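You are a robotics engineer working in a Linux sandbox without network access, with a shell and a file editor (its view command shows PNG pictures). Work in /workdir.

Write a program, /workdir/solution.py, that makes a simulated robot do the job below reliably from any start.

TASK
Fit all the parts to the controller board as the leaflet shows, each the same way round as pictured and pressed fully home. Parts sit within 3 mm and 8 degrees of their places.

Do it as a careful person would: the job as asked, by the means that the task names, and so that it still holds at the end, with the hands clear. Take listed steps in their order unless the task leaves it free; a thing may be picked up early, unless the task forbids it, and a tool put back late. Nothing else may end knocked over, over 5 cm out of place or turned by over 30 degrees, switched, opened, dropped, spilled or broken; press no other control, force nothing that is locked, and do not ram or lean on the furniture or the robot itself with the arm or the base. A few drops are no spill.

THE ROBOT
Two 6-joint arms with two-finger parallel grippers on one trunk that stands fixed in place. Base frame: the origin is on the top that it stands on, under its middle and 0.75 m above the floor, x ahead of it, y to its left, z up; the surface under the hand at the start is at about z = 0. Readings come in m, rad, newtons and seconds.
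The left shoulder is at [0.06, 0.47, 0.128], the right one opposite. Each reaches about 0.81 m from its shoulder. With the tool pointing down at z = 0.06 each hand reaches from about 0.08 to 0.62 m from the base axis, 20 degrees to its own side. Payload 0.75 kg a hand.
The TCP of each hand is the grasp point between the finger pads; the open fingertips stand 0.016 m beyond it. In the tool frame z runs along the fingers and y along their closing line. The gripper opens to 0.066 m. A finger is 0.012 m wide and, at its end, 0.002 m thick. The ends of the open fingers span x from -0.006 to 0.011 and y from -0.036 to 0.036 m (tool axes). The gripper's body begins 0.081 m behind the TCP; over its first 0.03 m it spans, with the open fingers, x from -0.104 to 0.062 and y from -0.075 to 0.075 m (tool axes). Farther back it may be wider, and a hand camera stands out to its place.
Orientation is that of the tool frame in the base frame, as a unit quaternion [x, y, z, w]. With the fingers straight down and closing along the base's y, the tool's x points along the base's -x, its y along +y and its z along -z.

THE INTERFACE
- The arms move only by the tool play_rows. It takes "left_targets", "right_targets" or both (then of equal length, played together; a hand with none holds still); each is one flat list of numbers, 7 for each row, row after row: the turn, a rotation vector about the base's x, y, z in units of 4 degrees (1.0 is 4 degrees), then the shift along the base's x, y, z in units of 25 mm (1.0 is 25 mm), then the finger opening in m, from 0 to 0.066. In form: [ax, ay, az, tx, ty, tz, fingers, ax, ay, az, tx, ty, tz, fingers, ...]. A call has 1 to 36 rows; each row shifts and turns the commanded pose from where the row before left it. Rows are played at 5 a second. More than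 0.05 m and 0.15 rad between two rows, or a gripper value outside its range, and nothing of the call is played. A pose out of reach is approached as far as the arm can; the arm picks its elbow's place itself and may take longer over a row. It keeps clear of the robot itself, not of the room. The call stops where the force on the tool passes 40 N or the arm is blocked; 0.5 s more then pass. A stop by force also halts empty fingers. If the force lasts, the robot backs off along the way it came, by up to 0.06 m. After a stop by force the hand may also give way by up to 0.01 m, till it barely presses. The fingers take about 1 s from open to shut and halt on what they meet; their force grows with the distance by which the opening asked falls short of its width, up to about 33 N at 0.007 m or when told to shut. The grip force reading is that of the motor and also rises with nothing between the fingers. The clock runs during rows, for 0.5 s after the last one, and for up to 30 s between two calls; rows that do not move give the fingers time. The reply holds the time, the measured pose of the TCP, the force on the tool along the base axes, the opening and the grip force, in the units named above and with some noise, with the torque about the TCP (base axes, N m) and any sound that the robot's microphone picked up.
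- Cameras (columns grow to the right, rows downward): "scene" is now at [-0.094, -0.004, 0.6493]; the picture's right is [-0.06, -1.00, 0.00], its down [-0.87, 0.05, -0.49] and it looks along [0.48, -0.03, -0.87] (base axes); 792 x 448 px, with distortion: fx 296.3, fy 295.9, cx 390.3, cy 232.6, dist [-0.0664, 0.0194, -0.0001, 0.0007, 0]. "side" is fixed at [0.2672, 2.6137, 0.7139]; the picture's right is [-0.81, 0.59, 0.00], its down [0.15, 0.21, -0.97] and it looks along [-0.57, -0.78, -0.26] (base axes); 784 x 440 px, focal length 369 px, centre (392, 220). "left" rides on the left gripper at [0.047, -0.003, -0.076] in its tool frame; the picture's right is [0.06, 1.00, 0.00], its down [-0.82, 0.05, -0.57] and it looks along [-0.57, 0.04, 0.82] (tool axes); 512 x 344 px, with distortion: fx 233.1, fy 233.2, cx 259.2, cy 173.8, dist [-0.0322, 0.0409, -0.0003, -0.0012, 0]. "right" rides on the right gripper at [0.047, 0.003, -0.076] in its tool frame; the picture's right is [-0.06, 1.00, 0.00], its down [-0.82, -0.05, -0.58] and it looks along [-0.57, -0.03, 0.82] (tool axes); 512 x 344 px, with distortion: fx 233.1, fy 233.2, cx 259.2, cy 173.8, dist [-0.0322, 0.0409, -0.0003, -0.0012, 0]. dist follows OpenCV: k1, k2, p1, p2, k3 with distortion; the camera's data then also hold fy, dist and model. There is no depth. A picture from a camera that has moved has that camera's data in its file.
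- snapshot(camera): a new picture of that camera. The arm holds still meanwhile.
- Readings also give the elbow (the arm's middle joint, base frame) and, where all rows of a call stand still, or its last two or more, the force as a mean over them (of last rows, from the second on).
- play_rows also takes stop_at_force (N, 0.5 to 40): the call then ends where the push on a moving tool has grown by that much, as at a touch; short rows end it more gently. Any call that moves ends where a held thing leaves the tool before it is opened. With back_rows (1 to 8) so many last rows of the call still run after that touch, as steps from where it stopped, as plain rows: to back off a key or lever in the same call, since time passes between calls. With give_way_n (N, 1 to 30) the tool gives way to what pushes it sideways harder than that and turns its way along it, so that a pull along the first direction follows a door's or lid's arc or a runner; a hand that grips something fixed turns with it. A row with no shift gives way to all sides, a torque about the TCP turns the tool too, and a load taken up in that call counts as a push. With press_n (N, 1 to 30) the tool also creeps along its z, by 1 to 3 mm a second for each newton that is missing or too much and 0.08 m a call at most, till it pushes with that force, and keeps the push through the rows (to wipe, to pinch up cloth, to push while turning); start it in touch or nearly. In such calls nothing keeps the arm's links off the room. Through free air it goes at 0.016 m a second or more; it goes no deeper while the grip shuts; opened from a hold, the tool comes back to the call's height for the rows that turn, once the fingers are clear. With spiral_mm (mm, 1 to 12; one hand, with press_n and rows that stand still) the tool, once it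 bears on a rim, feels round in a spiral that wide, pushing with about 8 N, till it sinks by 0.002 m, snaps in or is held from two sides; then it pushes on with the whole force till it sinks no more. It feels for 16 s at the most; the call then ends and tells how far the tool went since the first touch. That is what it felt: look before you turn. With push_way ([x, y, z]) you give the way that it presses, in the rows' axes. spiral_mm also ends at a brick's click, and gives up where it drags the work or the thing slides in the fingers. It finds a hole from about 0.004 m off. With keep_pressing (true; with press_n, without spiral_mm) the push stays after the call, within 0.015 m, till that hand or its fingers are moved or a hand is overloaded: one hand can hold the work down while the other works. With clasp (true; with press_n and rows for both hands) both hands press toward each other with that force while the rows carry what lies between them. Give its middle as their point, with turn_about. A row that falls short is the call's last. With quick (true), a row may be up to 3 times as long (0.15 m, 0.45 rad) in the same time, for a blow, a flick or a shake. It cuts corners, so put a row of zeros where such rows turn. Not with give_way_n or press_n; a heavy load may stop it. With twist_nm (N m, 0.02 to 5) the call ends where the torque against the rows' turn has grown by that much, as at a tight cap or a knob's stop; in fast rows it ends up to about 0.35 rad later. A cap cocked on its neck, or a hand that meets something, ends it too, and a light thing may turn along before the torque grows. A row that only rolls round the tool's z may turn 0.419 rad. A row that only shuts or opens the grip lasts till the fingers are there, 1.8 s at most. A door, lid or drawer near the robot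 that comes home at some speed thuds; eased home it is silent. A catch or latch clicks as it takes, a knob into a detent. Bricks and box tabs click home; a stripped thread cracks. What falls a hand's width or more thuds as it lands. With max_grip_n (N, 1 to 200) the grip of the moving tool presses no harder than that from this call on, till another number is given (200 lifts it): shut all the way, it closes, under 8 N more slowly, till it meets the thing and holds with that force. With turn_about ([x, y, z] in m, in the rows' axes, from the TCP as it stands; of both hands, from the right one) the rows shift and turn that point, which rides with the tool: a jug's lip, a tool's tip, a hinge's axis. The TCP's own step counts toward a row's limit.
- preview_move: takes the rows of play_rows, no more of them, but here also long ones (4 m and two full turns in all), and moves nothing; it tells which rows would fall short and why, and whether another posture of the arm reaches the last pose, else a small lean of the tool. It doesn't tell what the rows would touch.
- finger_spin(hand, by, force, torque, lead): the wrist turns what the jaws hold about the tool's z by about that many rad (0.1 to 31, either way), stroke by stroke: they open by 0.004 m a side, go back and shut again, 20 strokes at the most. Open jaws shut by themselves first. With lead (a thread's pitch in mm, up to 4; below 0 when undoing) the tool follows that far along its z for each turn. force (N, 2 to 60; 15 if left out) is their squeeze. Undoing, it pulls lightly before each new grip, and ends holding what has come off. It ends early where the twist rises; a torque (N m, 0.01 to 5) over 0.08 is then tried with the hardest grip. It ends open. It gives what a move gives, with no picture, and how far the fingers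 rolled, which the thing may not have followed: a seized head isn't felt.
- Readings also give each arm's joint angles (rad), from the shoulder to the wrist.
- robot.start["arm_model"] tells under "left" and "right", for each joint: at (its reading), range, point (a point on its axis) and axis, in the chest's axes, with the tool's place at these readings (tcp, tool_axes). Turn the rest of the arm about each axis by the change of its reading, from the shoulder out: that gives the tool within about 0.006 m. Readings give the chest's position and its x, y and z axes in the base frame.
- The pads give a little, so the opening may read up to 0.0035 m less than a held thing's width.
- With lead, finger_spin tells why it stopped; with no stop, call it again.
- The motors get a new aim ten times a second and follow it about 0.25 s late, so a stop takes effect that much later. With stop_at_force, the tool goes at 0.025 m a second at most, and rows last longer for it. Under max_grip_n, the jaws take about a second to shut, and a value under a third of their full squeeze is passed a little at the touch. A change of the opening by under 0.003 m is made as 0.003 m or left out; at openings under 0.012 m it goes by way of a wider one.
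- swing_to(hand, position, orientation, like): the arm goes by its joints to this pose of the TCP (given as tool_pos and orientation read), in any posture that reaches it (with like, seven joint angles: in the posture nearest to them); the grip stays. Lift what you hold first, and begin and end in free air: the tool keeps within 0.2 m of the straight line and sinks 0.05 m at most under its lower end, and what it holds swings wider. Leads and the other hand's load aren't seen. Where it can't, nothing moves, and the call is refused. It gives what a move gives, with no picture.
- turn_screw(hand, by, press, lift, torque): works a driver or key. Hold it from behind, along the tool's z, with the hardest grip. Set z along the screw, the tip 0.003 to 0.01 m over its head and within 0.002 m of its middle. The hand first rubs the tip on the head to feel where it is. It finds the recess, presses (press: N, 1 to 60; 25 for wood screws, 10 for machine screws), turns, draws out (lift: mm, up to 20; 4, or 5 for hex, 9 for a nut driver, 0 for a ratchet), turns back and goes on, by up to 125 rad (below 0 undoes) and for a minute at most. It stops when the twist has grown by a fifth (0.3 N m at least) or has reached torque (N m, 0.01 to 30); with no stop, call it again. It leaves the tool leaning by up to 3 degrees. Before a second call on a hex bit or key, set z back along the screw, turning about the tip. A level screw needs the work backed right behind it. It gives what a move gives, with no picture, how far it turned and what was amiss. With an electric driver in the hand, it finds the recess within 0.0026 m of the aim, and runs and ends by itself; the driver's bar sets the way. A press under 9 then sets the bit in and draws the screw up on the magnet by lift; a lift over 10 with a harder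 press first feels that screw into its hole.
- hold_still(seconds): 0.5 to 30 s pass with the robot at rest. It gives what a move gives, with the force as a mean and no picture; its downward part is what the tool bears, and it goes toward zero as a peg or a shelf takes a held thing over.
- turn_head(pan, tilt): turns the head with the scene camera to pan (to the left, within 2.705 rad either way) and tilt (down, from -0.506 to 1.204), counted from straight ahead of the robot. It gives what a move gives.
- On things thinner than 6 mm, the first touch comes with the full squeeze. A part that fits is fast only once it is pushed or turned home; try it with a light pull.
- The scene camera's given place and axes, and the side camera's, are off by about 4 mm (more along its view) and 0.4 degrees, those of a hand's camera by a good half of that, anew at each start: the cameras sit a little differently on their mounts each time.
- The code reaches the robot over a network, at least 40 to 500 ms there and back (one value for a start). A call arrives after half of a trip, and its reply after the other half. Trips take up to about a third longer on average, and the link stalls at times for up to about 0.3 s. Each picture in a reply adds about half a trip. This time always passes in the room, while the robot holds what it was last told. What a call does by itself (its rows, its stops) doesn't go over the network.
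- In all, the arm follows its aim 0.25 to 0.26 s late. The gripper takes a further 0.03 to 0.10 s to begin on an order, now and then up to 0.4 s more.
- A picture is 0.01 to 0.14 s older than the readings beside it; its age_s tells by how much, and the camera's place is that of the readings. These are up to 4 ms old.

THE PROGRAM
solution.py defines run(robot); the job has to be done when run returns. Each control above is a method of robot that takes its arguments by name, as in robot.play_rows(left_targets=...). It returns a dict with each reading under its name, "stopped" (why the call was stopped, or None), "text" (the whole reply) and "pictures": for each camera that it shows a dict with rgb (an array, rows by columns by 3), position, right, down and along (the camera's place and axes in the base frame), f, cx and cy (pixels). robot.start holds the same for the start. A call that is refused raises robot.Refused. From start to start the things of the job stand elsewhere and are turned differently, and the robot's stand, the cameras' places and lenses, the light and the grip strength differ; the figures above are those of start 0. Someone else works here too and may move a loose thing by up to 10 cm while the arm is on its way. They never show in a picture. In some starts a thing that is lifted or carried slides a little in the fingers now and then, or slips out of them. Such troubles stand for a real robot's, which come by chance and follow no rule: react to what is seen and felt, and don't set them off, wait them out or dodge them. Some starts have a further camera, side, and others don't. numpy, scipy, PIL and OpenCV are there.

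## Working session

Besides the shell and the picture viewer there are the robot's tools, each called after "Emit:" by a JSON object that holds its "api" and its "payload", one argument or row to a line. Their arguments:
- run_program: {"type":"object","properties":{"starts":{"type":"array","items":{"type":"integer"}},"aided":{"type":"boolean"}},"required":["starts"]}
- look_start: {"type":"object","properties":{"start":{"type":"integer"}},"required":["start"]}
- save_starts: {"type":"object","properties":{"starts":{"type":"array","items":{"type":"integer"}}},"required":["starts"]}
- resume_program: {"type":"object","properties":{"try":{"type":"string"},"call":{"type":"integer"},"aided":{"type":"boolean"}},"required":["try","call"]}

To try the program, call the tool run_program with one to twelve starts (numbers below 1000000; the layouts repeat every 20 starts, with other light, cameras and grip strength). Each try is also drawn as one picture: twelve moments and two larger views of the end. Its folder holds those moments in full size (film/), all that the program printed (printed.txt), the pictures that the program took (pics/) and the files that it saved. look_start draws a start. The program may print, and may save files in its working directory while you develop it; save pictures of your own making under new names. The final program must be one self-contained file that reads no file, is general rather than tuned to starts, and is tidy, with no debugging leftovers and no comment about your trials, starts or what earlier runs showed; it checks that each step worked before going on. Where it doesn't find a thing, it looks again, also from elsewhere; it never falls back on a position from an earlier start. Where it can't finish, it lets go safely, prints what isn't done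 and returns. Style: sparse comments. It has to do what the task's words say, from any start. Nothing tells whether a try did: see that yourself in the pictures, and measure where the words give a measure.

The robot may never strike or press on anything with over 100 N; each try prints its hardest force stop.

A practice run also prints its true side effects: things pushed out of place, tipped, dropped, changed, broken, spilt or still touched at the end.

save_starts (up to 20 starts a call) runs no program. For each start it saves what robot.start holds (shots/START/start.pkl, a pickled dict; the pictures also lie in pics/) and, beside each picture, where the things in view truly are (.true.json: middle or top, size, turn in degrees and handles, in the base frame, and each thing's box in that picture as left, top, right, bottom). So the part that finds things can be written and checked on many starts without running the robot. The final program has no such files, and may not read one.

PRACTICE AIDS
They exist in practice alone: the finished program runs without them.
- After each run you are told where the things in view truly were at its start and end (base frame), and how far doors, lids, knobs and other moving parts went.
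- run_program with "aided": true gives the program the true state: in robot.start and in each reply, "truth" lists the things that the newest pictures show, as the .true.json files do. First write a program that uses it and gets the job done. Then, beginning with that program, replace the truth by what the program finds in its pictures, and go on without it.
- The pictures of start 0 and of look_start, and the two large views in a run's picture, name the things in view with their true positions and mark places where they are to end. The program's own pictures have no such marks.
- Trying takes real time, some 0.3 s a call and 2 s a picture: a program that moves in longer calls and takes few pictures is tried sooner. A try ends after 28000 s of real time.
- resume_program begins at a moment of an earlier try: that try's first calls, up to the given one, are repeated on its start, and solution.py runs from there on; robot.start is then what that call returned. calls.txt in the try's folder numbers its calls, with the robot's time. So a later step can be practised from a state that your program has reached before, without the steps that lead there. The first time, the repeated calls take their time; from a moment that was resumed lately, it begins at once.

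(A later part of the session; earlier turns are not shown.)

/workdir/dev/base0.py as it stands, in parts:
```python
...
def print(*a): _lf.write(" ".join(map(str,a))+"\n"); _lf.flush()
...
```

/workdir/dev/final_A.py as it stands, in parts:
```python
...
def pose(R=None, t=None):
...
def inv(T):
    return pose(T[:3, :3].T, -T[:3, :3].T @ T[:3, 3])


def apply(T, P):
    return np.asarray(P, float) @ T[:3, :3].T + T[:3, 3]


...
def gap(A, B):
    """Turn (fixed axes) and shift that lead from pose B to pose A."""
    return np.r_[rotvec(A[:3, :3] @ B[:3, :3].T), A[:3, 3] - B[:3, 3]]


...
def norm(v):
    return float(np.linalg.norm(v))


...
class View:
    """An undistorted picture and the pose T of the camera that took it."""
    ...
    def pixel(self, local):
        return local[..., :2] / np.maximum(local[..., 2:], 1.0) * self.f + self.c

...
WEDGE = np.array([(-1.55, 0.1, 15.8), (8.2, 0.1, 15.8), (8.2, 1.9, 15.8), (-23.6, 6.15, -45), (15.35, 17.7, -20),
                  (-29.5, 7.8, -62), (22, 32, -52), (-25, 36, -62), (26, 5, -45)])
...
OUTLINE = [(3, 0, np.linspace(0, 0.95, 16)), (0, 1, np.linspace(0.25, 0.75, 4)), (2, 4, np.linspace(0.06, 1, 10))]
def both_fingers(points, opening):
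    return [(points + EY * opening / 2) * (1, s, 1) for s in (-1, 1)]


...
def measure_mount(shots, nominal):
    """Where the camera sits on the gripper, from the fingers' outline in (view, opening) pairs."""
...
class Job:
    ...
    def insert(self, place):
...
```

Emit:
{"api": "run_program", "payload": {
  "starts": [100,201,302,403,504,605,706,807,908,1009,1110,1211],
  "aided": false
}}

```text
start 100: the program ran to its end; ended at 2266 s after 918 calls; force stops 1, the hardest at 40 N; side effects: none; picture: runs/041_start100/film.png
truly, at the start (base frame, m): processor module middle [0.275, 0.251, 0.008], turned 58.0 degrees; driver module middle [0.391, -0.205, 0.014], turned -174.0 degrees; driver module middle [0.364, 0.236, 0.012], turned 78.0 degrees; driver module middle [0.45, 0.159, 0.012], turned 78.0 degrees; plug-in relay middle [0.331, -0.193, 0.014], turned -53.0 degrees; plug-in relay middle [0.399, -0.328, 0.014], turned -55.0 degrees; blade fuse middle [0.312, 0.172, 0.008], turned -61.0 degrees; blade fuse middle [0.316, 0.076, 0.008], turned -145.0 degrees; terminal plug middle [0.343, -0.39, 0.007], turned -67.0 degrees; terminal plug middle [0.398, -0.374, 0.007], turned -156.0 degrees; terminal plug middle [0.316, -0.267, 0.013], turned -36.0 degrees; power plug middle [0.391, -0.268, 0.012], turned -21.0 degrees; speed knob middle [0.225, -0.216, 0.014], turned 58.0 degrees; controller board middle [0.325, -0.07, 0.023], turned -90.0 degrees; controller kit board middle [0.325, -0.07, 0.008], turned -90.0 degrees; controller leaflet middle [0.579, -0.153, 0.133], turned -99.0 degrees
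truly, at the end (base frame, m): processor module middle [0.324, -0.015, 0.034], turned -90.0 degrees; driver module middle [0.367, -0.05, 0.036], turned -90.0 degrees; driver module middle [0.367, -0.092, 0.036], turned -89.0 degrees; driver module middle [0.367, -0.008, 0.036], turned -90.0 degrees; plug-in relay middle [0.367, -0.136, 0.04], turned -90.0 degrees; plug-in relay middle [0.324, -0.136, 0.04], turned -90.0 degrees; blade fuse middle [0.324, -0.065, 0.034], turned -90.0 degrees; blade fuse middle [0.347, -0.198, 0.008], turned 45.0 degrees; terminal plug middle [0.342, -0.39, 0.007], turned -67.0 degrees; terminal plug middle [0.282, -0.042, 0.035], turned -90.0 degrees; terminal plug middle [0.282, -0.004, 0.035], turned -89.0 degrees; power plug middle [0.391, -0.268, 0.012], turned -21.0 degrees; speed knob middle [0.225, -0.216, 0.014], turned 58.0 degrees; test lead middle [0.204, 0.437, 0.009]; test lead middle [0.288, 0.437, 0.009]; test lead middle [0.372, 0.438, 0.009]
processor at (-55, 0): fitted
driver: was missed by the fingers
driver at (-62, 43.1): fitted
driver: isn't held as it should be
driver: has gone
driver: isn't held as it should be
driver: was missed by the fingers
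driver at (-20, 43.1): fitted
driver: isn't where it was
driver: has gone
driver: was missed by the fingers
driver at (22, 43.1): fitted
relay at (66, 43.1): fitted
relay: isn't held as it should be
relay at (66, 0): fitted
red fuse: stopped in row 24 (right hand): the held thing left the tool; the commanded pose is now the measured one
red fuse: has gone
red fuse: was missed by the fingers
red fuse: was missed by the fingers
red fuse: was missed by the fingers
red fuse: was missed by the fingers
red fuse at (-5, 0): fitted
blue fuse: was missed by the fingers
blue fuse: isn't held as it should be
blue fuse: was missed by the fingers
blue fuse: was missed by the fingers
blue fuse: stopped in row 19 (right hand): the held thing left the tool; the commanded pose is now the measured one
blue fuse: has gone
blue fuse: was missed by the fingers
blue fuse: was missed by the fingers
blue fuse at (30, 0): NOT fitted (was missed by the fingers)
terminal at (-66, -42.1): fitted
terminal at (-28, -42.1): fitted
terminal: was missed by the fingers
terminal at (10, -42.1): NOT fitted (was missed by the fingers)
power at (42, -42.1): NOT fitted (not begun)
knob at (72.1, -42.1): NOT fitted (not begun)

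start 201: the program ran to its end; ended at 1899 s after 723 calls; force stops 0; side effects: none; picture: runs/041_start201/film.png
truly, at the start (base frame, m): processor module middle [0.407, 0.166, 0.014], turned -83.0 degrees; driver module middle [0.321, 0.124, 0.014], turned 90.0 degrees; driver module middle [0.349, -0.22, 0.014], turned -119.0 degrees; driver module middle [0.347, 0.192, 0.014], turned -102.0 degrees; plug-in relay middle [0.42, -0.065, 0.014], turned 157.0 degrees; plug-in relay middle [0.283, -0.353, 0.014], turned -1.0 degrees; blade fuse middle [0.352, 0.232, 0.002], turned 164.0 degrees; blade fuse middle [0.414, 0.226, 0.005], turned -166.0 degrees; terminal plug middle [0.422, -0.18, 0.013], turned -138.0 degrees; terminal plug middle [0.279, -0.194, 0.013], turned 62.0 degrees; terminal plug middle [0.301, -0.386, 0.007], turned -5.0 degrees; power plug middle [0.393, -0.377, 0.006], turned 153.0 degrees; speed knob middle [0.221, -0.195, 0.014], turned -123.0 degrees; controller board middle [0.325, -0.07, 0.023], turned -90.0 degrees; controller kit board middle [0.325, -0.07, 0.008], turned -90.0 degrees; controller leaflet middle [0.593, -0.167, 0.133], turned -94.0 degrees
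truly, at the end (base frame, m): processor module middle [0.324, -0.015, 0.032], turned -90.0 degrees; driver module middle [0.367, -0.008, 0.036], turned -90.0 degrees; driver module middle [0.367, -0.05, 0.036], turned -90.0 degrees; driver module middle [0.367, -0.092, 0.036], turned -90.0 degrees; plug-in relay middle [0.367, -0.136, 0.04], turned -89.0 degrees; plug-in relay middle [0.324, -0.136, 0.04], turned -90.0 degrees; blade fuse middle [0.324, -0.065, 0.034], turned -90.0 degrees; blade fuse middle [0.324, -0.1, 0.034], turned -89.0 degrees; terminal plug middle [0.282, -0.042, 0.035], turned -90.0 degrees; terminal plug middle [0.282, -0.004, 0.035], turned -90.0 degrees; terminal plug middle [0.282, -0.08, 0.035], turned -90.0 degrees; power plug middle [0.282, -0.112, 0.035], turned -90.0 degrees; speed knob middle [0.282, -0.142, 0.037], turned -124.0 degrees; test lead middle [0.204, 0.437, 0.009]; test lead middle [0.288, 0.437, 0.009]; test lead middle [0.372, 0.438, 0.009]
processor at (-55, 0): fitted
driver at (-62, 43.1): fitted
driver at (-20, 43.1): fitted
driver at (22, 43.1): fitted
relay at (66, 43.1): fitted
relay at (66, 0): fitted
red fuse at (-5, 0): fitted
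blue fuse at (30, 0): fitted
terminal at (-66, -42.1): fitted
terminal at (-28, -42.1): fitted
terminal at (10, -42.1): fitted
power at (42, -42.1): fitted
knob at (72.1, -42.1): fitted

start 302: the program ran to its end; ended at 1827 s after 810 calls; force stops 4, the hardest at 47 N; side effects: none; picture: runs/041_start302/film.png
truly, at the start (base frame, m): processor module middle [0.346, 0.26, 0.008], turned 118.0 degrees; driver module middle [0.426, 0.07, 0.014], turned 163.0 degrees; driver module middle [0.276, 0.255, 0.008], turned 42.0 degrees; driver module middle [0.453, -0.049, 0.012], turned 96.0 degrees; plug-in relay middle [0.335, 0.068, 0.014], turned 24.0 degrees; plug-in relay middle [0.279, -0.212, 0.014], turned 103.0 degrees; blade fuse middle [0.31, 0.238, 0.002], turned -52.0 degrees; blade fuse middle [0.405, 0.206, 0.008], turned 108.0 degrees; terminal plug middle [0.302, -0.331, 0.013], turned 1.0 degrees; terminal plug middle [0.423, -0.239, 0.013], turned 104.0 degrees; terminal plug middle [0.364, -0.242, 0.013], turned 9.0 degrees; power plug middle [0.39, -0.201, 0.012], turned 163.0 degrees; speed knob middle [0.244, -0.248, 0.014], turned 104.0 degrees; controller board middle [0.325, -0.07, 0.023], turned -90.0 degrees; controller kit board middle [0.325, -0.07, 0.008], turned -90.0 degrees; controller leaflet middle [0.556, -0.064, 0.133], turned -91.0 degrees
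truly, at the end (base frame, m): processor module middle [0.326, -0.02, 0.033], turned -91.0 degrees; driver module middle [0.368, -0.097, 0.036], turned -90.0 degrees; driver module middle [0.369, -0.055, 0.036], turned -90.0 degrees; driver module middle [0.369, -0.013, 0.036], turned -90.0 degrees; plug-in relay middle [0.325, -0.141, 0.04], turned -91.0 degrees; plug-in relay middle [0.368, -0.142, 0.04], turned -91.0 degrees; blade fuse middle [0.308, 0.239, 0.002], turned -52.0 degrees; blade fuse middle [0.325, -0.105, 0.034], turned -90.0 degrees; terminal plug middle [0.283, -0.085, 0.035], turned -91.0 degrees; terminal plug middle [0.284, -0.047, 0.035], turned -90.0 degrees; terminal plug middle [0.284, -0.009, 0.035], turned -90.0 degrees; power plug middle [0.283, -0.117, 0.035], turned -91.0 degrees; speed knob middle [0.283, -0.147, 0.037], turned 105.0 degrees; test lead middle [0.204, 0.437, 0.009]; test lead middle [0.288, 0.437, 0.009]; test lead middle [0.372, 0.438, 0.009]
processor at (-55, 0): fitted
driver at (-62, 43.1): fitted
driver: the fingers can't get at it
driver at (-20, 43.1): fitted
driver at (22, 43.1): fitted
relay at (66, 43.1): fitted
relay at (66, 0): fitted
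red fuse: was missed by the fingers
red fuse: was missed by the fingers
red fuse: the fingers can't get at it
red fuse: the fingers can't get at it
red fuse: the fingers can't get at it
red fuse: the fingers can't get at it
red fuse: the fingers can't get at it
red fuse: the fingers can't get at it
red fuse at (-5, 0): NOT fitted (the fingers can't get at it)
blue fuse at (30, 0): fitted
terminal at (-66, -42.1): fitted
terminal at (-28, -42.1): fitted
terminal at (10, -42.1): fitted
power at (42, -42.1): fitted
knob at (72.1, -42.1): fitted

start 403: the program ran to its end; ended at 1655 s after 746 calls; force stops 1, the hardest at 40 N; side effects: none; picture: runs/041_start403/film.png
truly, at the start (base frame, m): processor module middle [0.374, 0.343, 0.008], turned 58.0 degrees; driver module middle [0.345, 0.164, 0.014], turned -113.0 degrees; driver module middle [0.314, 0.364, 0.012], turned -149.0 degrees; driver module middle [0.423, 0.352, 0.01], turned 120.0 degrees; plug-in relay middle [0.397, -0.104, 0.014], turned 39.0 degrees; plug-in relay middle [0.419, 0.102, 0.014], turned 17.0 degrees; blade fuse middle [0.304, 0.2, 0.008], turned 66.0 degrees; blade fuse middle [0.417, 0.257, 0.008], turned 56.0 degrees; terminal plug middle [0.409, -0.182, 0.013], turned -78.0 degrees; terminal plug middle [0.398, -0.296, 0.007], turned 178.0 degrees; terminal plug middle [0.314, -0.104, 0.013], turned 77.0 degrees; power plug middle [0.416, -0.248, 0.012], turned 52.0 degrees; speed knob middle [0.223, 0.137, 0.014], turned -88.0 degrees; controller board middle [0.325, 0.03, 0.023], turned -90.0 degrees; controller kit board middle [0.325, 0.03, 0.008], turned -90.0 degrees; controller leaflet middle [0.586, -0.035, 0.133], turned -88.0 degrees
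truly, at the end (base frame, m): processor module middle [0.323, 0.086, 0.032], turned -91.0 degrees; driver module middle [0.367, 0.092, 0.036], turned -91.0 degrees; driver module middle [0.366, 0.008, 0.036], turned -91.0 degrees; driver module middle [0.366, 0.05, 0.036], turned -91.0 degrees; plug-in relay middle [0.365, -0.036, 0.04], turned -91.0 degrees; plug-in relay middle [0.322, -0.036, 0.04], turned -91.0 degrees; blade fuse middle [0.323, 0.035, 0.034], turned -91.0 degrees; blade fuse middle [0.323, 0.0, 0.034], turned -90.0 degrees; terminal plug middle [0.281, 0.059, 0.035], turned -91.0 degrees; terminal plug middle [0.281, 0.021, 0.035], turned -91.0 degrees; terminal plug middle [0.282, 0.097, 0.035], turned -91.0 degrees; power plug middle [0.281, -0.011, 0.035], turned -91.0 degrees; speed knob middle [0.28, -0.041, 0.037], turned -87.0 degrees; orange t-shirt middle [0.365, -0.514, 0.039], its own corners (two of the hem, then the upper outer ends) [[0.37, -0.433, 0.006], [0.388, -0.509, 0.005], [0.267, -0.53, 0.005], [0.438, -0.453, 0.007]], the middle of its top edge [0.312, -0.606, 0.006], 17% lying open; shirt tub middle [0.355, -0.505, 0.04], turned 180.0 degrees; test lead middle [0.204, 0.537, 0.009]
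processor at (-55, 0): fitted
driver at (-62, 43.1): fitted
driver at (-20, 43.1): fitted
driver at (22, 43.1): fitted
relay at (66, 43.1): fitted
relay at (66, 0): fitted
red fuse at (-5, 0): fitted
blue fuse at (30, 0): fitted
terminal at (-66, -42.1): fitted
terminal at (-28, -42.1): fitted
terminal at (10, -42.1): fitted
power at (42, -42.1): fitted
knob at (72.1, -42.1): fitted

start 504: the program ran to its end; ended at 1614 s after 673 calls; force stops 0; side effects: none; picture: runs/041_start504/film.png
truly, at the start (base frame, m): processor module middle [0.42, 0.129, 0.014], turned -91.0 degrees; driver module middle [0.372, 0.142, 0.014], turned 4.0 degrees; driver module middle [0.346, 0.061, 0.014], turned 106.0 degrees; driver module middle [0.296, 0.271, 0.012], turned -127.0 degrees; plug-in relay middle [0.378, -0.197, 0.014], turned -74.0 degrees; plug-in relay middle [0.423, -0.129, 0.014], turned 4.0 degrees; blade fuse middle [0.277, 0.052, 0.008], turned -15.0 degrees; blade fuse middle [0.28, 0.213, 0.008], turned 112.0 degrees; terminal plug middle [0.298, -0.289, 0.013], turned -164.0 degrees; terminal plug middle [0.412, -0.378, 0.007], turned 101.0 degrees; terminal plug middle [0.358, -0.276, 0.013], turned 80.0 degrees; power plug middle [0.333, -0.332, 0.012], turned -14.0 degrees; speed knob middle [0.209, -0.188, 0.008], turned -172.0 degrees; controller board middle [0.325, -0.07, 0.023], turned -90.0 degrees; controller kit board middle [0.325, -0.07, 0.008], turned -90.0 degrees; controller leaflet middle [0.609, -0.159, 0.133], turned -87.0 degrees
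truly, at the end (base frame, m): processor module middle [0.324, -0.015, 0.033], turned -90.0 degrees; driver module middle [0.367, -0.05, 0.036], turned -90.0 degrees; driver module middle [0.367, -0.009, 0.036], turned -90.0 degrees; driver module middle [0.367, -0.093, 0.036], turned -90.0 degrees; plug-in relay middle [0.324, -0.137, 0.04], turned -90.0 degrees; plug-in relay middle [0.367, -0.137, 0.04], turned -89.0 degrees; blade fuse middle [0.324, -0.066, 0.034], turned -89.0 degrees; blade fuse middle [0.324, -0.101, 0.034], turned -89.0 degrees; terminal plug middle [0.282, -0.043, 0.035], turned -90.0 degrees; terminal plug middle [0.282, -0.081, 0.035], turned -90.0 degrees; terminal plug middle [0.282, -0.005, 0.035], turned -90.0 degrees; power plug middle [0.282, -0.113, 0.035], turned -89.0 degrees; speed knob middle [0.282, -0.142, 0.037], turned -171.0 degrees; test lead middle [0.204, 0.437, 0.009]; test lead middle [0.288, 0.437, 0.009]; test lead middle [0.372, 0.438, 0.009]
processor: isn't where it was
processor at (-55, 0): fitted
driver at (-62, 43.1): fitted
driver at (-20, 43.1): fitted
driver at (22, 43.1): fitted
relay at (66, 43.1): fitted
relay at (66, 0): fitted
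red fuse at (-5, 0): fitted
blue fuse at (30, 0): fitted
terminal at (-66, -42.1): fitted
terminal at (-28, -42.1): fitted
terminal at (10, -42.1): fitted
power: has gone
power at (42, -42.1): fitted
knob at (72.1, -42.1): fitted

start 605: the program ran to its end; ended at 1625 s after 733 calls; force stops 0; side effects: none; picture: runs/041_start605/film.png
truly, at the start (base frame, m): processor module middle [0.309, -0.203, 0.014], turned -10.0 degrees; driver module middle [0.419, -0.112, 0.014], turned -68.0 degrees; driver module middle [0.334, 0.059, 0.014], turned -135.0 degrees; driver module middle [0.351, 0.24, 0.012], turned 42.0 degrees; plug-in relay middle [0.303, -0.322, 0.014], turned 30.0 degrees; plug-in relay middle [0.319, -0.262, 0.014], turned 45.0 degrees; blade fuse middle [0.379, 0.249, 0.002], turned -168.0 degrees; blade fuse middle [0.298, 0.259, 0.002], turned 103.0 degrees; terminal plug middle [0.396, -0.376, 0.007], turned 142.0 degrees; terminal plug middle [0.347, -0.332, 0.013], turned 167.0 degrees; terminal plug middle [0.418, -0.236, 0.013], turned -101.0 degrees; power plug middle [0.341, -0.397, 0.006], turned 161.0 degrees; speed knob middle [0.224, -0.201, 0.014], turned -40.0 degrees; controller board middle [0.325, -0.07, 0.023], turned -90.0 degrees; controller kit board middle [0.325, -0.07, 0.008], turned -90.0 degrees; controller leaflet middle [0.617, -0.067, 0.133], turned -89.0 degrees
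truly, at the end (base frame, m): processor module middle [0.324, -0.015, 0.033], turned -90.0 degrees; driver module middle [0.367, -0.05, 0.036], turned -90.0 degrees; driver module middle [0.367, -0.008, 0.036], turned -90.0 degrees; driver module middle [0.367, -0.092, 0.036], turned -90.0 degrees; plug-in relay middle [0.324, -0.136, 0.04], turned -90.0 degrees; plug-in relay middle [0.367, -0.136, 0.04], turned -90.0 degrees; blade fuse middle [0.324, -0.065, 0.034], turned -90.0 degrees; blade fuse middle [0.324, -0.1, 0.034], turned -91.0 degrees; terminal plug middle [0.282, -0.08, 0.035], turned -90.0 degrees; terminal plug middle [0.282, -0.042, 0.035], turned -91.0 degrees; terminal plug middle [0.282, -0.004, 0.035], turned -90.0 degrees; power plug middle [0.282, -0.112, 0.035], turned -90.0 degrees; speed knob middle [0.282, -0.142, 0.037], turned -40.0 degrees; test lead middle [0.204, 0.437, 0.009]; test lead middle [0.288, 0.437, 0.009]; test lead middle [0.372, 0.437, 0.009]
processor at (-55, 0): fitted
driver at (-62, 43.1): fitted
driver at (-20, 43.1): fitted
driver at (22, 43.1): fitted
relay at (66, 43.1): fitted
relay at (66, 0): fitted
red fuse at (-5, 0): fitted
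blue fuse at (30, 0): fitted
terminal at (-66, -42.1): fitted
terminal at (-28, -42.1): fitted
terminal at (10, -42.1): fitted
power at (42, -42.1): fitted
knob at (72.1, -42.1): fitted

start 706: the program ran to its end; ended at 1666 s after 756 calls; force stops 1, the hardest at 40 N; side effects: none; picture: runs/041_start706/film.png
truly, at the start (base frame, m): processor module middle [0.425, 0.172, 0.014], turned -140.0 degrees; driver module middle [0.302, 0.116, 0.014], turned 112.0 degrees; driver module middle [0.396, 0.241, 0.008], turned 75.0 degrees; driver module middle [0.283, 0.228, 0.01], turned 22.0 degrees; plug-in relay middle [0.275, -0.347, 0.014], turned -40.0 degrees; plug-in relay middle [0.321, -0.355, 0.014], turned 107.0 degrees; blade fuse middle [0.416, 0.09, 0.008], turned 107.0 degrees; blade fuse middle [0.361, 0.106, 0.008], turned 95.0 degrees; terminal plug middle [0.38, -0.333, 0.013], turned 0.0 degrees; terminal plug middle [0.394, -0.373, 0.008], turned -25.0 degrees; terminal plug middle [0.416, -0.231, 0.013], turned -156.0 degrees; power plug middle [0.414, -0.305, 0.012], turned 126.0 degrees; speed knob middle [0.224, -0.013, 0.014], turned -178.0 degrees; controller board middle [0.325, -0.07, 0.023], turned -90.0 degrees; controller kit board middle [0.325, -0.07, 0.008], turned -90.0 degrees; controller leaflet middle [0.561, -0.137, 0.133], turned -93.0 degrees
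truly, at the end (base frame, m): processor module middle [0.32, -0.01, 0.033], turned -89.0 degrees; driver module middle [0.362, -0.002, 0.036], turned -89.0 degrees; driver module middle [0.364, -0.087, 0.036], turned -88.0 degrees; driver module middle [0.363, -0.045, 0.036], turned -88.0 degrees; plug-in relay middle [0.322, -0.132, 0.04], turned -88.0 degrees; plug-in relay middle [0.365, -0.131, 0.04], turned -87.0 degrees; blade fuse middle [0.321, -0.061, 0.034], turned -88.0 degrees; blade fuse middle [0.322, -0.096, 0.034], turned -88.0 degrees; terminal plug middle [0.278, -0.039, 0.035], turned -88.0 degrees; terminal plug middle [0.279, -0.077, 0.035], turned -88.0 degrees; terminal plug middle [0.277, 0.0, 0.035], turned -89.0 degrees; power plug middle [0.28, -0.109, 0.035], turned -87.0 degrees; speed knob middle [0.28, -0.139, 0.037], turned -177.0 degrees; test lead middle [0.204, 0.437, 0.009]; test lead middle [0.288, 0.437, 0.009]; test lead middle [0.372, 0.437, 0.009]
processor: doesn't latch
processor at (-55, 0): fitted
driver at (-62, 43.1): fitted
driver at (-20, 43.1): fitted
driver at (22, 43.1): fitted
relay at (66, 43.1): fitted
relay at (66, 0): fitted
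red fuse at (-5, 0): fitted
blue fuse at (30, 0): fitted
terminal at (-66, -42.1): fitted
terminal at (-28, -42.1): fitted
terminal at (10, -42.1): fitted
power at (42, -42.1): fitted
knob at (72.1, -42.1): fitted

start 807: the program ran to its end; ended at 2145 s after 816 calls; force stops 0; side effects: none; picture: runs/041_start807/film.png
truly, at the start (base frame, m): processor module middle [0.295, 0.253, 0.008], turned -120.0 degrees; driver module middle [0.251, 0.243, 0.012], turned -51.0 degrees; driver module middle [0.301, -0.212, 0.014], turned 121.0 degrees; driver module middle [0.276, 0.129, 0.014], turned -170.0 degrees; plug-in relay middle [0.419, -0.353, 0.014], turned 101.0 degrees; plug-in relay middle [0.31, -0.34, 0.014], turned -70.0 degrees; blade fuse middle [0.423, 0.029, 0.008], turned 168.0 degrees; blade fuse middle [0.383, 0.136, 0.008], turned 151.0 degrees; terminal plug middle [0.419, -0.113, 0.013], turned 28.0 degrees; terminal plug middle [0.409, -0.256, 0.013], turned 70.0 degrees; terminal plug middle [0.281, -0.386, 0.007], turned -63.0 degrees; power plug middle [0.414, -0.195, 0.012], turned 75.0 degrees; controller board middle [0.325, -0.07, 0.023], turned -90.0 degrees; controller kit board middle [0.325, -0.07, 0.008], turned -90.0 degrees; controller leaflet middle [0.612, -0.095, 0.133], turned -87.0 degrees; test lead middle [0.288, 0.437, 0.009]
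truly, at the end (base frame, m): processor module middle [0.324, -0.015, 0.033], turned -90.0 degrees; plug-in relay middle [0.324, -0.136, 0.04], turned -90.0 degrees; blade fuse middle [0.324, -0.1, 0.034], turned -90.0 degrees; terminal plug middle [0.282, -0.08, 0.035], turned -90.0 degrees; power plug middle [0.282, -0.112, 0.035], turned -89.0 degrees; speed knob middle [0.282, -0.142, 0.037], turned 161.0 degrees; test lead middle [0.204, 0.437, 0.009]; test lead middle [0.288, 0.437, 0.009]; test lead middle [0.372, 0.438, 0.009]; test lead middle [0.456, 0.438, 0.009]; lead board middle [0.456, 0.468, 0.003], turned 0.0 degrees; controller board middle [0.325, -0.07, 0.023], turned -90.0 degrees; controller kit board middle [0.325, -0.07, 0.008], turned -90.0 degrees; shirt tub middle [0.355, -0.605, 0.04], turned -180.0 degrees; orange t-shirt middle [0.365, -0.614, 0.039], its own corners (two of the hem, then the upper outer ends) [[0.37, -0.533, 0.006], [0.388, -0.609, 0.005], [0.267, -0.63, 0.005], [0.438, -0.553, 0.007]], the middle of its top edge [0.313, -0.706, 0.006], 17% lying open; test lead middle [0.54, 0.437, 0.009]
truly, parts that move: brown mailer left inner wall turns from 90 (shut) to 0 (open) degrees: 0 at the start, 0 to 0 on the way, 0 at the end
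processor: doesn't latch
processor at (-55, 0): fitted
driver at (-62, 43.1): fitted
driver at (-20, 43.1): fitted
driver at (22, 43.1): fitted
relay at (66, 43.1): fitted
relay at (66, 0): fitted
red fuse at (-5, 0): fitted
blue fuse at (30, 0): fitted
terminal at (-66, -42.1): fitted
terminal at (-28, -42.1): fitted
terminal at (10, -42.1): fitted
power at (42, -42.1): fitted
knob at (72.1, -42.1): fitted

start 908: the program ran to its end; ended at 1704 s after 745 calls; force stops 0; side effects: none; picture: runs/041_start908/film.png
truly, at the start (base frame, m): processor module middle [0.389, 0.258, 0.008], turned 170.0 degrees; driver module middle [0.337, 0.067, 0.014], turned -141.0 degrees; driver module middle [0.42, 0.038, 0.014], turned 10.0 degrees; driver module middle [0.311, 0.231, 0.01], turned -55.0 degrees; plug-in relay middle [0.389, -0.271, 0.014], turned 136.0 degrees; plug-in relay middle [0.394, -0.353, 0.014], turned 25.0 degrees; blade fuse middle [0.313, 0.123, 0.008], turned 116.0 degrees; blade fuse middle [0.382, 0.059, 0.008], turned -70.0 degrees; terminal plug middle [0.304, -0.275, 0.013], turned 149.0 degrees; terminal plug middle [0.283, -0.392, 0.007], turned -25.0 degrees; terminal plug middle [0.311, -0.21, 0.013], turned -132.0 degrees; power plug middle [0.289, -0.334, 0.012], turned 80.0 degrees; speed knob middle [0.226, -0.011, 0.014], turned 54.0 degrees; controller board middle [0.325, -0.07, 0.023], turned -90.0 degrees; controller kit board middle [0.325, -0.07, 0.008], turned -90.0 degrees; controller leaflet middle [0.584, -0.071, 0.133], turned -101.0 degrees
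truly, at the end (base frame, m): processor module middle [0.321, -0.018, 0.033], turned -90.0 degrees; driver module middle [0.365, -0.053, 0.036], turned -89.0 degrees; driver module middle [0.364, -0.011, 0.036], turned -89.0 degrees; driver module middle [0.365, -0.095, 0.036], turned -89.0 degrees; plug-in relay middle [0.365, -0.139, 0.04], turned -89.0 degrees; plug-in relay middle [0.322, -0.14, 0.04], turned -89.0 degrees; blade fuse middle [0.322, -0.069, 0.034], turned -89.0 degrees; blade fuse middle [0.322, -0.104, 0.034], turned -88.0 degrees; terminal plug middle [0.28, -0.046, 0.035], turned -89.0 degrees; terminal plug middle [0.28, -0.084, 0.035], turned -89.0 degrees; terminal plug middle [0.279, -0.008, 0.035], turned -89.0 degrees; power plug middle [0.28, -0.116, 0.035], turned -89.0 degrees; speed knob middle [0.281, -0.146, 0.037], turned 63.0 degrees; test lead middle [0.204, 0.437, 0.009]; test lead middle [0.288, 0.437, 0.009]; test lead middle [0.372, 0.438, 0.009]
processor at (-55, 0): fitted
driver at (-62, 43.1): fitted
driver at (-20, 43.1): fitted
driver at (22, 43.1): fitted
relay at (66, 43.1): fitted
relay at (66, 0): fitted
red fuse: doesn't latch
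red fuse at (-5, 0): fitted
blue fuse at (30, 0): fitted
terminal at (-66, -42.1): fitted
terminal at (-28, -42.1): fitted
terminal at (10, -42.1): fitted
power at (42, -42.1): fitted
knob at (72.1, -42.1): fitted

start 1009: the program ran to its end; ended at 1597 s after 712 calls; force stops 0; side effects: none; picture: runs/041_start1009/film.png
truly, at the start (base frame, m): processor module middle [0.325, 0.295, 0.016], turned -64.0 degrees; driver module middle [0.327, 0.229, 0.014], turned 94.0 degrees; driver module middle [0.347, 0.357, 0.012], turned -83.0 degrees; driver module middle [0.371, 0.157, 0.014], turned 162.0 degrees; plug-in relay middle [0.419, -0.119, 0.014], turned -70.0 degrees; plug-in relay middle [0.317, -0.25, 0.014], turned -150.0 degrees; blade fuse middle [0.282, 0.237, 0.008], turned -11.0 degrees; blade fuse middle [0.42, 0.365, 0.002], turned -36.0 degrees; terminal plug middle [0.311, -0.305, 0.007], turned -129.0 degrees; terminal plug middle [0.423, 0.15, 0.013], turned 54.0 degrees; power plug middle [0.353, -0.093, 0.012], turned -19.0 degrees; speed knob middle [0.236, -0.125, 0.014], turned -83.0 degrees; controller board middle [0.325, 0.03, 0.023], turned -90.0 degrees; controller kit board middle [0.325, 0.03, 0.008], turned -90.0 degrees; controller leaflet middle [0.599, 0.102, 0.133], turned -86.0 degrees; test lead middle [0.372, 0.538, 0.009]
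truly, at the end (base frame, m): driver module middle [0.367, 0.05, 0.036], turned -90.0 degrees; driver module middle [0.367, 0.008, 0.036], turned -90.0 degrees; blade fuse middle [0.324, 0.035, 0.034], turned -90.0 degrees; blade fuse middle [0.324, 0.0, 0.034], turned -90.0 degrees; terminal plug middle [0.282, 0.058, 0.035], turned -90.0 degrees; terminal plug middle [0.282, 0.021, 0.035], turned -90.0 degrees; terminal plug middle [0.282, 0.096, 0.035], turned -90.0 degrees; test lead middle [0.204, 0.537, 0.009]; test lead middle [0.288, 0.537, 0.009]; orange t-shirt middle [0.365, -0.514, 0.039], its own corners (two of the hem, then the upper outer ends) [[0.37, -0.433, 0.006], [0.388, -0.509, 0.005], [0.267, -0.53, 0.005], [0.438, -0.453, 0.007]], the middle of its top edge [0.313, -0.606, 0.006], 17% lying open; shirt tub middle [0.355, -0.505, 0.04], turned -180.0 degrees; test lead middle [0.372, 0.538, 0.009]; test lead middle [0.456, 0.538, 0.009]; controller board middle [0.325, 0.03, 0.023], turned -90.0 degrees; controller kit board middle [0.325, 0.03, 0.008], turned -90.0 degrees; lead board middle [0.456, 0.568, 0.003], turned 0.0 degrees
truly, parts that move: brown mailer left inner wall turns from 90 (shut) to 0 (open) degrees: 0 at the start, 0 to 0 on the way, 0 at the end
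processor at (-55, 0): fitted
driver at (-62, 43.1): fitted
driver at (-20, 43.1): fitted
driver at (22, 43.1): fitted
relay at (66, 43.1): fitted
relay at (66, 0): fitted
red fuse at (-5, 0): fitted
blue fuse at (30, 0): fitted
terminal at (-66, -42.1): fitted
terminal at (-28, -42.1): fitted
terminal at (10, -42.1): fitted
power at (42, -42.1): fitted
knob at (72.1, -42.1): fitted

start 1110: the program ran to its end; ended at 1587 s after 633 calls; force stops 0; side effects: none; picture: runs/041_start1110/film.png
truly, at the start (base frame, m): processor module middle [0.314, 0.063, 0.014], turned -5.0 degrees; driver module middle [0.386, 0.25, 0.01], turned 138.0 degrees; driver module middle [0.279, 0.1, 0.022], turned -90.0 degrees; driver module middle [0.332, 0.252, 0.012], turned 117.0 degrees; plug-in relay middle [0.271, -0.331, 0.014], turned -7.0 degrees; plug-in relay middle [0.344, -0.27, 0.014], turned -175.0 degrees; blade fuse middle [0.356, 0.051, 0.008], turned 103.0 degrees; blade fuse middle [0.375, 0.15, 0.008], turned -99.0 degrees; terminal plug middle [0.354, -0.339, 0.013], turned -13.0 degrees; terminal plug middle [0.385, -0.208, 0.013], turned 4.0 degrees; terminal plug middle [0.299, -0.283, 0.013], turned 36.0 degrees; power plug middle [0.403, -0.383, 0.006], turned -95.0 degrees; speed knob middle [0.222, -0.175, 0.014], turned -70.0 degrees; controller board middle [0.325, -0.07, 0.023], turned -90.0 degrees; controller kit board middle [0.325, -0.07, 0.008], turned -90.0 degrees; controller leaflet middle [0.59, -0.088, 0.133], turned -88.0 degrees
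truly, at the end (base frame, m): processor module middle [0.324, -0.015, 0.033], turned -90.0 degrees; driver module middle [0.367, -0.051, 0.036], turned -90.0 degrees; driver module middle [0.367, -0.008, 0.036], turned -89.0 degrees; driver module middle [0.367, -0.093, 0.036], turned -90.0 degrees; plug-in relay middle [0.324, -0.137, 0.04], turned -90.0 degrees; plug-in relay middle [0.367, -0.137, 0.04], turned -89.0 degrees; blade fuse middle [0.324, -0.066, 0.034], turned -90.0 degrees; blade fuse middle [0.324, -0.101, 0.034], turned -89.0 degrees; terminal plug middle [0.282, -0.081, 0.035], turned -90.0 degrees; terminal plug middle [0.282, -0.005, 0.035], turned -90.0 degrees; terminal plug middle [0.282, -0.043, 0.035], turned -90.0 degrees; power plug middle [0.282, -0.113, 0.035], turned -90.0 degrees; speed knob middle [0.282, -0.142, 0.037], turned -70.0 degrees; test lead middle [0.204, 0.437, 0.009]; test lead middle [0.288, 0.437, 0.009]; test lead middle [0.372, 0.438, 0.009]
processor at (-55, 0): fitted
driver at (-62, 43.1): fitted
driver at (-20, 43.1): fitted
driver at (22, 43.1): fitted
relay at (66, 43.1): fitted
relay at (66, 0): fitted
red fuse at (-5, 0): fitted
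blue fuse at (30, 0): fitted
terminal at (-66, -42.1): fitted
terminal at (-28, -42.1): fitted
terminal at (10, -42.1): fitted
power at (42, -42.1): fitted
knob at (72.1, -42.1): fitted

start 1211: the program ran to its end; ended at 1736 s after 724 calls; force stops 0; side effects: none; picture: runs/041_start1211/film.png
truly, at the start (base frame, m): processor module middle [0.424, 0.116, 0.014], turned 8.0 degrees; driver module middle [0.366, 0.311, 0.012], turned 132.0 degrees; driver module middle [0.424, 0.02, 0.014], turned -78.0 degrees; driver module middle [0.282, 0.289, 0.012], turned -86.0 degrees; plug-in relay middle [0.421, -0.232, 0.014], turned -118.0 degrees; plug-in relay middle [0.298, -0.151, 0.014], turned -91.0 degrees; blade fuse middle [0.329, 0.243, 0.008], turned 91.0 degrees; blade fuse middle [0.421, 0.182, 0.008], turned 105.0 degrees; terminal plug middle [0.363, -0.308, 0.013], turned 155.0 degrees; terminal plug middle [0.28, -0.284, 0.013], turned -88.0 degrees; terminal plug middle [0.312, -0.212, 0.013], turned -73.0 degrees; power plug middle [0.356, -0.196, 0.012], turned -71.0 degrees; speed knob middle [0.227, -0.059, 0.014], turned 140.0 degrees; controller board middle [0.325, -0.02, 0.023], turned -90.0 degrees; controller kit board middle [0.325, -0.02, 0.008], turned -90.0 degrees; controller leaflet middle [0.608, -0.002, 0.133], turned -86.0 degrees
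truly, at the end (base frame, m): processor module middle [0.323, 0.034, 0.033], turned -90.0 degrees; driver module middle [0.367, -0.042, 0.036], turned -89.0 degrees; driver module middle [0.366, 0.042, 0.036], turned -89.0 degrees; driver module middle [0.366, 0.0, 0.036], turned -90.0 degrees; plug-in relay middle [0.324, -0.087, 0.04], turned -90.0 degrees; plug-in relay middle [0.367, -0.086, 0.04], turned -90.0 degrees; blade fuse middle [0.323, -0.016, 0.034], turned -89.0 degrees; blade fuse middle [0.324, -0.051, 0.034], turned -89.0 degrees; terminal plug middle [0.281, -0.031, 0.035], turned -90.0 degrees; terminal plug middle [0.281, 0.007, 0.035], turned -90.0 degrees; terminal plug middle [0.281, 0.045, 0.035], turned -90.0 degrees; power plug middle [0.282, -0.063, 0.035], turned -89.0 degrees; speed knob middle [0.282, -0.093, 0.037], turned 141.0 degrees; test lead middle [0.204, 0.487, 0.009]; test lead middle [0.288, 0.487, 0.009]; test lead middle [0.372, 0.488, 0.009]
processor at (-55, 0): fitted
driver at (-62, 43.1): fitted
driver at (-20, 43.1): fitted
driver at (22, 43.1): fitted
relay at (66, 43.1): fitted
relay at (66, 0): fitted
red fuse at (-5, 0): fitted
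blue fuse at (30, 0): fitted
terminal at (-66, -42.1): fitted
terminal at (-28, -42.1): fitted
terminal at (10, -42.1): fitted
power at (42, -42.1): fitted
knob at (72.1, -42.1): fitted
```

```bash
cd /workdir; ls runs/041_start100 runs/041_start100/pics | head -30; ls runs/041_start100/pics | wc -l; cat dev/rp.py | head -60; cat runs/041_start100/pics/$(ls runs/041_start100/pics | grep json | sed -n 20p); grep -n -i stop runs/041_start{100,302,403,706}/calls.txt | cut -c1-250
```

```text
runs/041_start100:
calls.txt
film
film.png
pics
printed.txt
solution.py

runs/041_start100/pics:
000_left.json
000_left.png
000_right.json
000_right.png
000_scene.json
000_scene.png
000_side.json
000_side.png
003_right.json
003_right.png
006_right.json
006_right.png
009_right.json
009_right.png
011_right.json
011_right.png
014_right.json
014_right.png
016_right.json
016_right.png
019_right.json
482
from t34 import *
import re,os
NOM={}
st=pickle.load(open('/workdir/shots/0/start.pkl','rb'))
for s in ('left','right'): NOM[s]=inv(tp(st,s))@View(st['pictures'][s]).T
def pics(run):
    calls=[l.split() for l in open(f'/workdir/runs/{run}/calls.txt')]; sn=[int(c[0]) for c in calls if c[-1]=='snapshot']
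    fs=sorted([f for f in glob.glob(f'/workdir/runs/{run}/pics/*.png') if not os.path.basename(f).startswith('000')],key=lambda f:int(os.path.basename(f).split('_')[0]))
    assert len(sn)==len(fs),(len(sn),len(fs)); return dict(zip(sn,fs))
def relook(job,f,width):
    side=f.split('_')[-1][:-4]; d=json.load(open(f[:-3]+'json')); d['rgb']=cv2.imread(f)[...,::-1]; h=[h for h in job.hands if h.side==side][0]
    h.q=inverse(side,View(d).T@inv(NOM[side])); h.width=width
    class R:
        def snapshot(s,camera): return dict(pictures={side:d})
    h.robot=R(); return h,job.look(h)
def plans(run,pat):
    for l in open(f'/workdir/runs/{run}/log.txt'):
        if 'PLAN' in l and re.search(pat,l): yield int(l.split()[-1]),l
{"position": [0.3723, 0.2006, 0.2185], "right": [-0.2615, 0.9652, 0.0013], "down": [0.886, 0.2396, 0.3971], "along": [0.3829, 0.1049, -0.9178], "f": 233.1, "cx": 259.2, "cy": 173.8, "fy": 233.2, "dist": [-0.0322, 0.0409, -0.0003, -0.0012, 0], "model": "radial", "age_s": 0.052}
```

View /workdir/runs/041_start100/film.png

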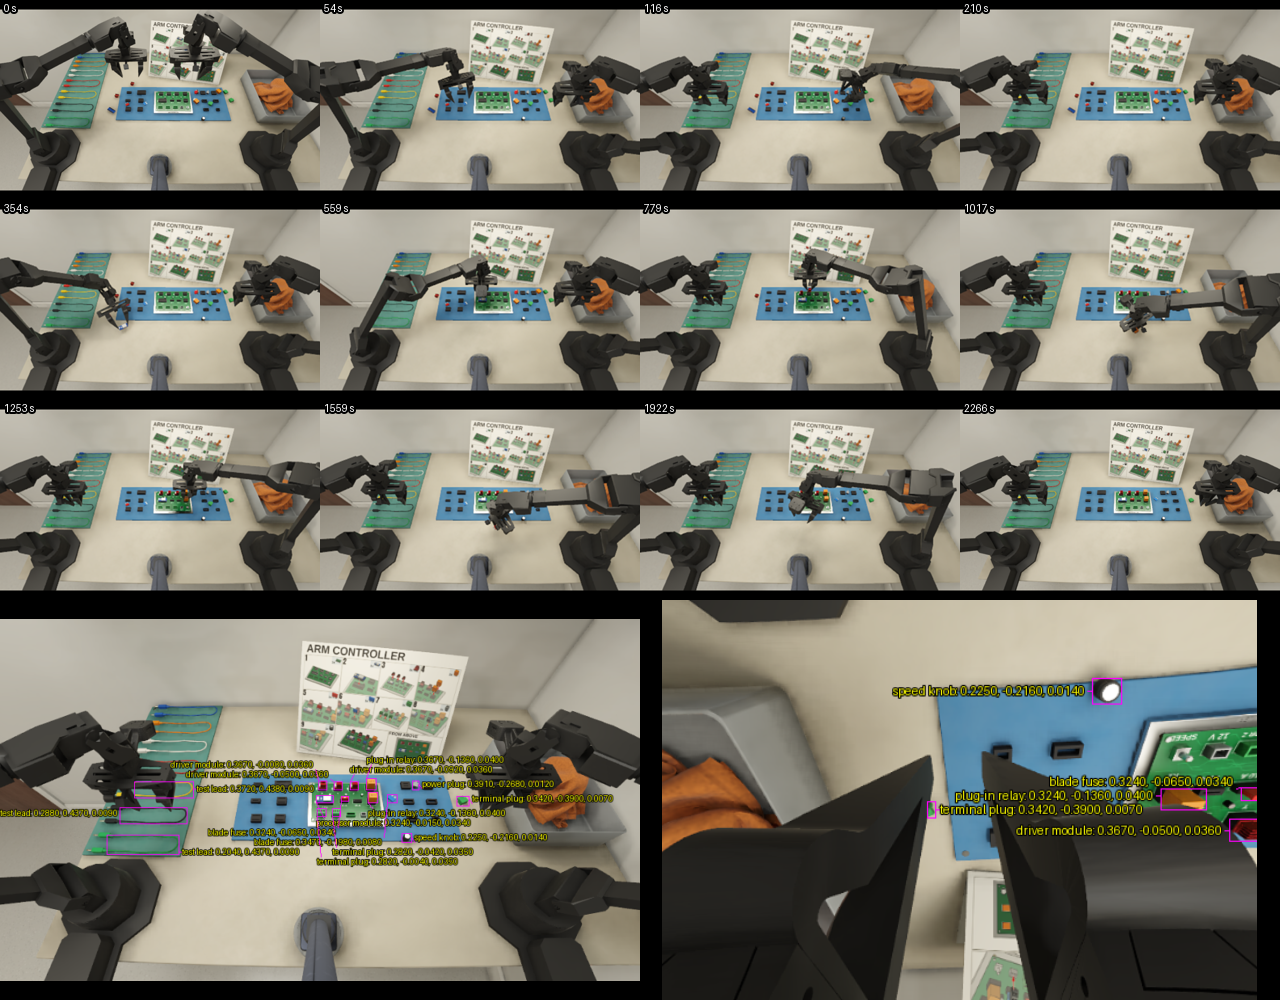

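```bash
cd /workdir; cat > dev/t50.py <<'E'
import sys,glob,json,os,pickle
sys.path.insert(0,'/workdir/dev')
exec(open('/workdir/dev/final_A.py').read())
np.set_printoptions(precision=2,suppress=True,linewidth=200)
S6=np.array([57.3]*3+[1]*3)
st=pickle.load(open('/workdir/shots/0/start.pkl','rb'))
def tp(st,s): return pose(Rotation.from_quat(st[s+'_orientation']).as_matrix(),1000*np.array(st[s+'_tool_pos']))
NOM={s:inv(tp(st,s))@View(st['pictures'][s]).T for s in('left','right')}
def load(f):
    d=json.load(open(f[:-3]+'json')); d['rgb']=cv2.imread(f)[...,::-1]; return View(d)
if __name__=='__main__':
  for run in sys.argv[1:]:
    for s in('left','right'):
        fs=sorted(glob.glob(f'/workdir/runs/{run}/pics/*_{s}.png'),key=lambda f:int(os.path.basename(f).split('_')[0]))[:12]
        vs=[load(f) for f in fs]
        ms=np.array([gap(measure_mount([(v,65.9)],NOM[s]),NOM[s])*S6 for v in vs])
        al=gap(measure_mount([(v,65.9) for v in vs[1:]],NOM[s]),NOM[s])*S6
        print(run,s,'first',ms[0],'median',np.median(ms[1:],0),'all',al,'sd',ms[1:].std(0)[3:], '<<<<' if norm((ms[0]-np.median(ms[1:],0))[3:])>0.6 else '')
E
export OMP_NUM_THREADS=1; python3 dev/t50.py $(ls runs | grep ^041)
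```

```text
041_start100 left first [-0.14 -0.04  0.02  0.    0.72 -1.46] median [-0.18 -0.    0.02 -0.03  0.66 -1.6 ] all [-0.25  0.05 -0.06 -0.1   0.47 -1.65] sd [0.07 0.13 0.17] 
041_start100 right first [-0.03 -0.03 -0.17  3.25  3.08 -7.21] median [-0.3   0.12  0.06  4.23  3.07 -0.74] all [-0.41  0.21 -0.02  4.15  2.87 -0.83] sd [0.21 0.12 1.47] <<<<
041_start1009 left first [-0.31  0.03 -0.06  1.23  2.64 -3.34] median [-0.28  0.03 -0.07  1.25  2.66 -3.43] all [-0.43  0.09 -0.18  1.18  2.3  -3.59] sd [0.06 0.04 0.12] 
041_start1009 right first [-0.01 -0.07  0.08  0.35 -0.45 -4.49] median [ 0.01 -0.08  0.03  0.4  -0.53 -4.4 ] all [ 0.04 -0.08  0.05  0.41 -0.45 -4.43] sd [0.06 0.08 0.09] 
041_start1110 left first [ 0.04 -0.14 -0.18 -4.07  2.35  3.44] median [-0.03 -0.02 -0.2  -4.17  2.27  3.44] all [-0.06 -0.04 -0.25 -4.18  2.14  3.49] sd [0.06 0.1  0.09] 
041_start1110 right first [-0.1   0.1  -0.03 -0.51  2.64  0.99] median [-0.08  0.08 -0.04 -0.48  2.66  0.94] all [-0.11  0.14 -0.06 -0.55  2.63  0.88] sd [0.04 0.08 0.07] 
041_start1211 left first [-0.1  -0.09 -0.18  2.59  1.53 -2.04] median [-0.13 -0.08 -0.18  2.6   1.47 -2.08] all [-0.21 -0.13 -0.27  2.64  1.25 -2.04] sd [0.05 0.06 0.09] 
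041_start1211 right first [-0.07  0.09 -0.15  1.05  0.2   1.74] median [-0.04  0.08 -0.13  1.03  0.29  1.66] all [-0.06  0.15 -0.17  0.98  0.2   1.59] sd [0.03 0.07 0.12] 
041_start201 left first [-0.13 -0.04  0.04  0.26  1.37 -0.16] median [-0.14 -0.01  0.03  0.23  1.33 -0.19] all [-0.19 -0.02  0.01  0.23  1.27 -0.17] sd [0.04 0.07 0.12] 
041_start201 right first [-0.15  0.11  0.16 -1.85  0.35  3.52] median [-0.16  0.12  0.15 -1.86  0.31  3.47] all [-0.17  0.18  0.14 -1.94  0.32  3.44] sd [0.04 0.08 0.07] 
041_start302 left first [-0.12 -0.11  0.09  1.76  0.66 -2.89] median [-0.17 -0.13  0.05  1.78  0.59 -2.92] all [-0.23 -0.23  0.04  1.88  0.47 -2.82] sd [0.08 0.11 0.13] 
041_start302 right first [ 0.16 -0.03  0.13 -0.42 -1.35 -3.11] median [ 0.16  0.02  0.05 -0.46 -1.43 -3.21] all [ 0.25  0.08  0.13 -0.5  -1.24 -3.27] sd [0.07 0.06 0.14] 
041_start403 left first [-0.09 -0.05 -0.17 -1.1   2.85  2.1 ] median [-0.11 -0.02 -0.17 -1.12  2.84  1.99] all [-0.18 -0.01 -0.24 -1.15  2.67  2.  ] sd [0.05 0.09 0.08] 
041_start403 right first [ 0.04 -0.19  0.11 -0.03  1.07  1.45] median [ 0.04 -0.2   0.12 -0.06  1.12  1.4 ] all [ 0.13 -0.29  0.19  0.05  1.28  1.55] sd [0.06 0.04 0.11] 
041_start504 left first [-0.15  0.01  0.03  0.34 -0.98 -3.12] median [-0.16 -0.01  0.    0.36 -1.03 -3.08] all [-0.23  0.02 -0.02  0.31 -1.15 -3.1 ] sd [0.06 0.08 0.08] 
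041_start504 right first [-0.02 -0.05 -0.04 -0.73  0.63  3.45] median [-0.02 -0.02 -0.03 -0.76  0.64  3.4 ] all [-0.04 -0.04 -0.05 -0.76  0.6   3.43] sd [0.05 0.06 0.11] 
041_start605 left first [-0.01 -0.19 -0.13 -5.16 -0.28  6.53] median [-0.03 -0.15 -0.13 -5.19 -0.32  6.41] all [-0.09 -0.25 -0.17 -5.11 -0.45  6.55] sd [0.04 0.07 0.08] 
041_start605 right first [-0.    0.04  0.03  1.89  1.48 -4.19] median [ 0.06  0.02  0.06  1.9   1.59 -4.17] all [ 0.09  0.07  0.1   1.85  1.7  -4.28] sd [0.05 0.07 0.12] 
041_start706 left first [-0.34 -0.02 -0.04  1.14  1.84 -2.4 ] median [-0.33  0.03  0.    1.1   1.87 -2.38] all [-0.47  0.03 -0.06  1.08  1.63 -2.45] sd [0.07 0.13 0.15] 
041_start706 right first [-0.07 -0.03  0.11  3.4   2.23 -1.61] median [-0.09  0.03  0.04  3.33  2.12 -1.76] all [-0.1   0.04  0.05  3.31  2.12 -1.79] sd [0.06 0.1  0.05] 
041_start807 left first [-0.27 -0.12 -0.01 -0.5   2.54 -1.51] median [-0.27 -0.12 -0.04 -0.5   2.52 -1.5 ] all [-0.37 -0.15 -0.09 -0.49  2.3  -1.49] sd [0.05 0.06 0.18] 
041_start807 right first [-0.06 -0.02 -0.07 -0.39 -1.18  0.55] median [-0.01 -0.01 -0.04 -0.41 -1.08  0.47] all [-0.04 -0.06 -0.07 -0.37 -1.14  0.54] sd [0.07 0.08 0.13] 
041_start908 left first [-0.09 -0.1   0.03 -2.44  1.98  2.69] median [-0.1  -0.1   0.01 -2.44  1.9   2.6 ] all [-0.15 -0.17 -0.   -2.37  1.84  2.7 ] sd [0.02 0.06 0.07] 
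041_start908 right first [-0.02  0.02 -0.19  2.28  0.87 -4.14] median [ 0.03 -0.01 -0.15  2.3   0.99 -4.19] all [ 0.01 -0.01 -0.18  2.3   0.92 -4.21] sd [0.06 0.08 0.1 ] 
```

```bash
cd /workdir; cat > dev/t51.py <<'E'
from t50 import *
run,s='041_start100','right'
fs=sorted(glob.glob(f'/workdir/runs/{run}/pics/*_{s}.png'),key=lambda f:int(os.path.basename(f).split('_')[0]))[:12]
out=[]
for f in fs:
    v=load(f); m=measure_mount([(v,65.9)],NOM[s]); print(os.path.basename(f),gap(m,NOM[s])*S6)
    im=(255*(v.rgb/255)**.7).astype(np.uint8)[...,::-1].copy(); im=cv2.resize(im,None,fx=2,fy=2)
    P=np.vstack([WEDGE[a]+t[:,None]*(WEDGE[b]-WEDGE[a]) for a,b,t in OUTLINE])
    for M,c in((m,(0,255,255)),(NOM[s],(255,0,255))):
        for p in both_fingers(P,65.9):
            for u in v.pixel(apply(inv(M),p)): cv2.circle(im,tuple((u*2+.5).astype(int)),2,c,-1)
    out.append(im)
cv2.imwrite('/workdir/v/a.png',np.hstack([out[0],out[2]]))
E
cd dev; python3 t51.py
```

```text
000_right.png [-0.03 -0.03 -0.17  3.25  3.08 -7.21]
003_right.png [-0.29  0.13  0.08  4.19  3.13 -0.77]
006_right.png [-0.31  0.11  0.09  4.24  3.15 -0.68]
009_right.png [-0.3   0.12  0.05  4.26  3.04 -0.7 ]
011_right.png [-0.26  0.19  0.02  4.18  3.06 -0.79]
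014_right.png [-0.12 -0.27  0.14  3.5   3.45 -5.82]
016_right.png [-0.29  0.2   0.02  4.19  3.05 -0.89]
019_right.png [-0.36  0.1   0.06  4.24  3.02 -0.52]
021_right.png [-0.31  0.1  -0.01  4.26  2.98 -0.66]
023_right.png [-0.31  0.17  0.12  4.16  3.17 -0.8 ]
026_right.png [-0.3   0.12  0.03  4.28  3.07 -0.74]
029_right.png [-0.29  0.09  0.08  4.23  3.15 -0.59]
```

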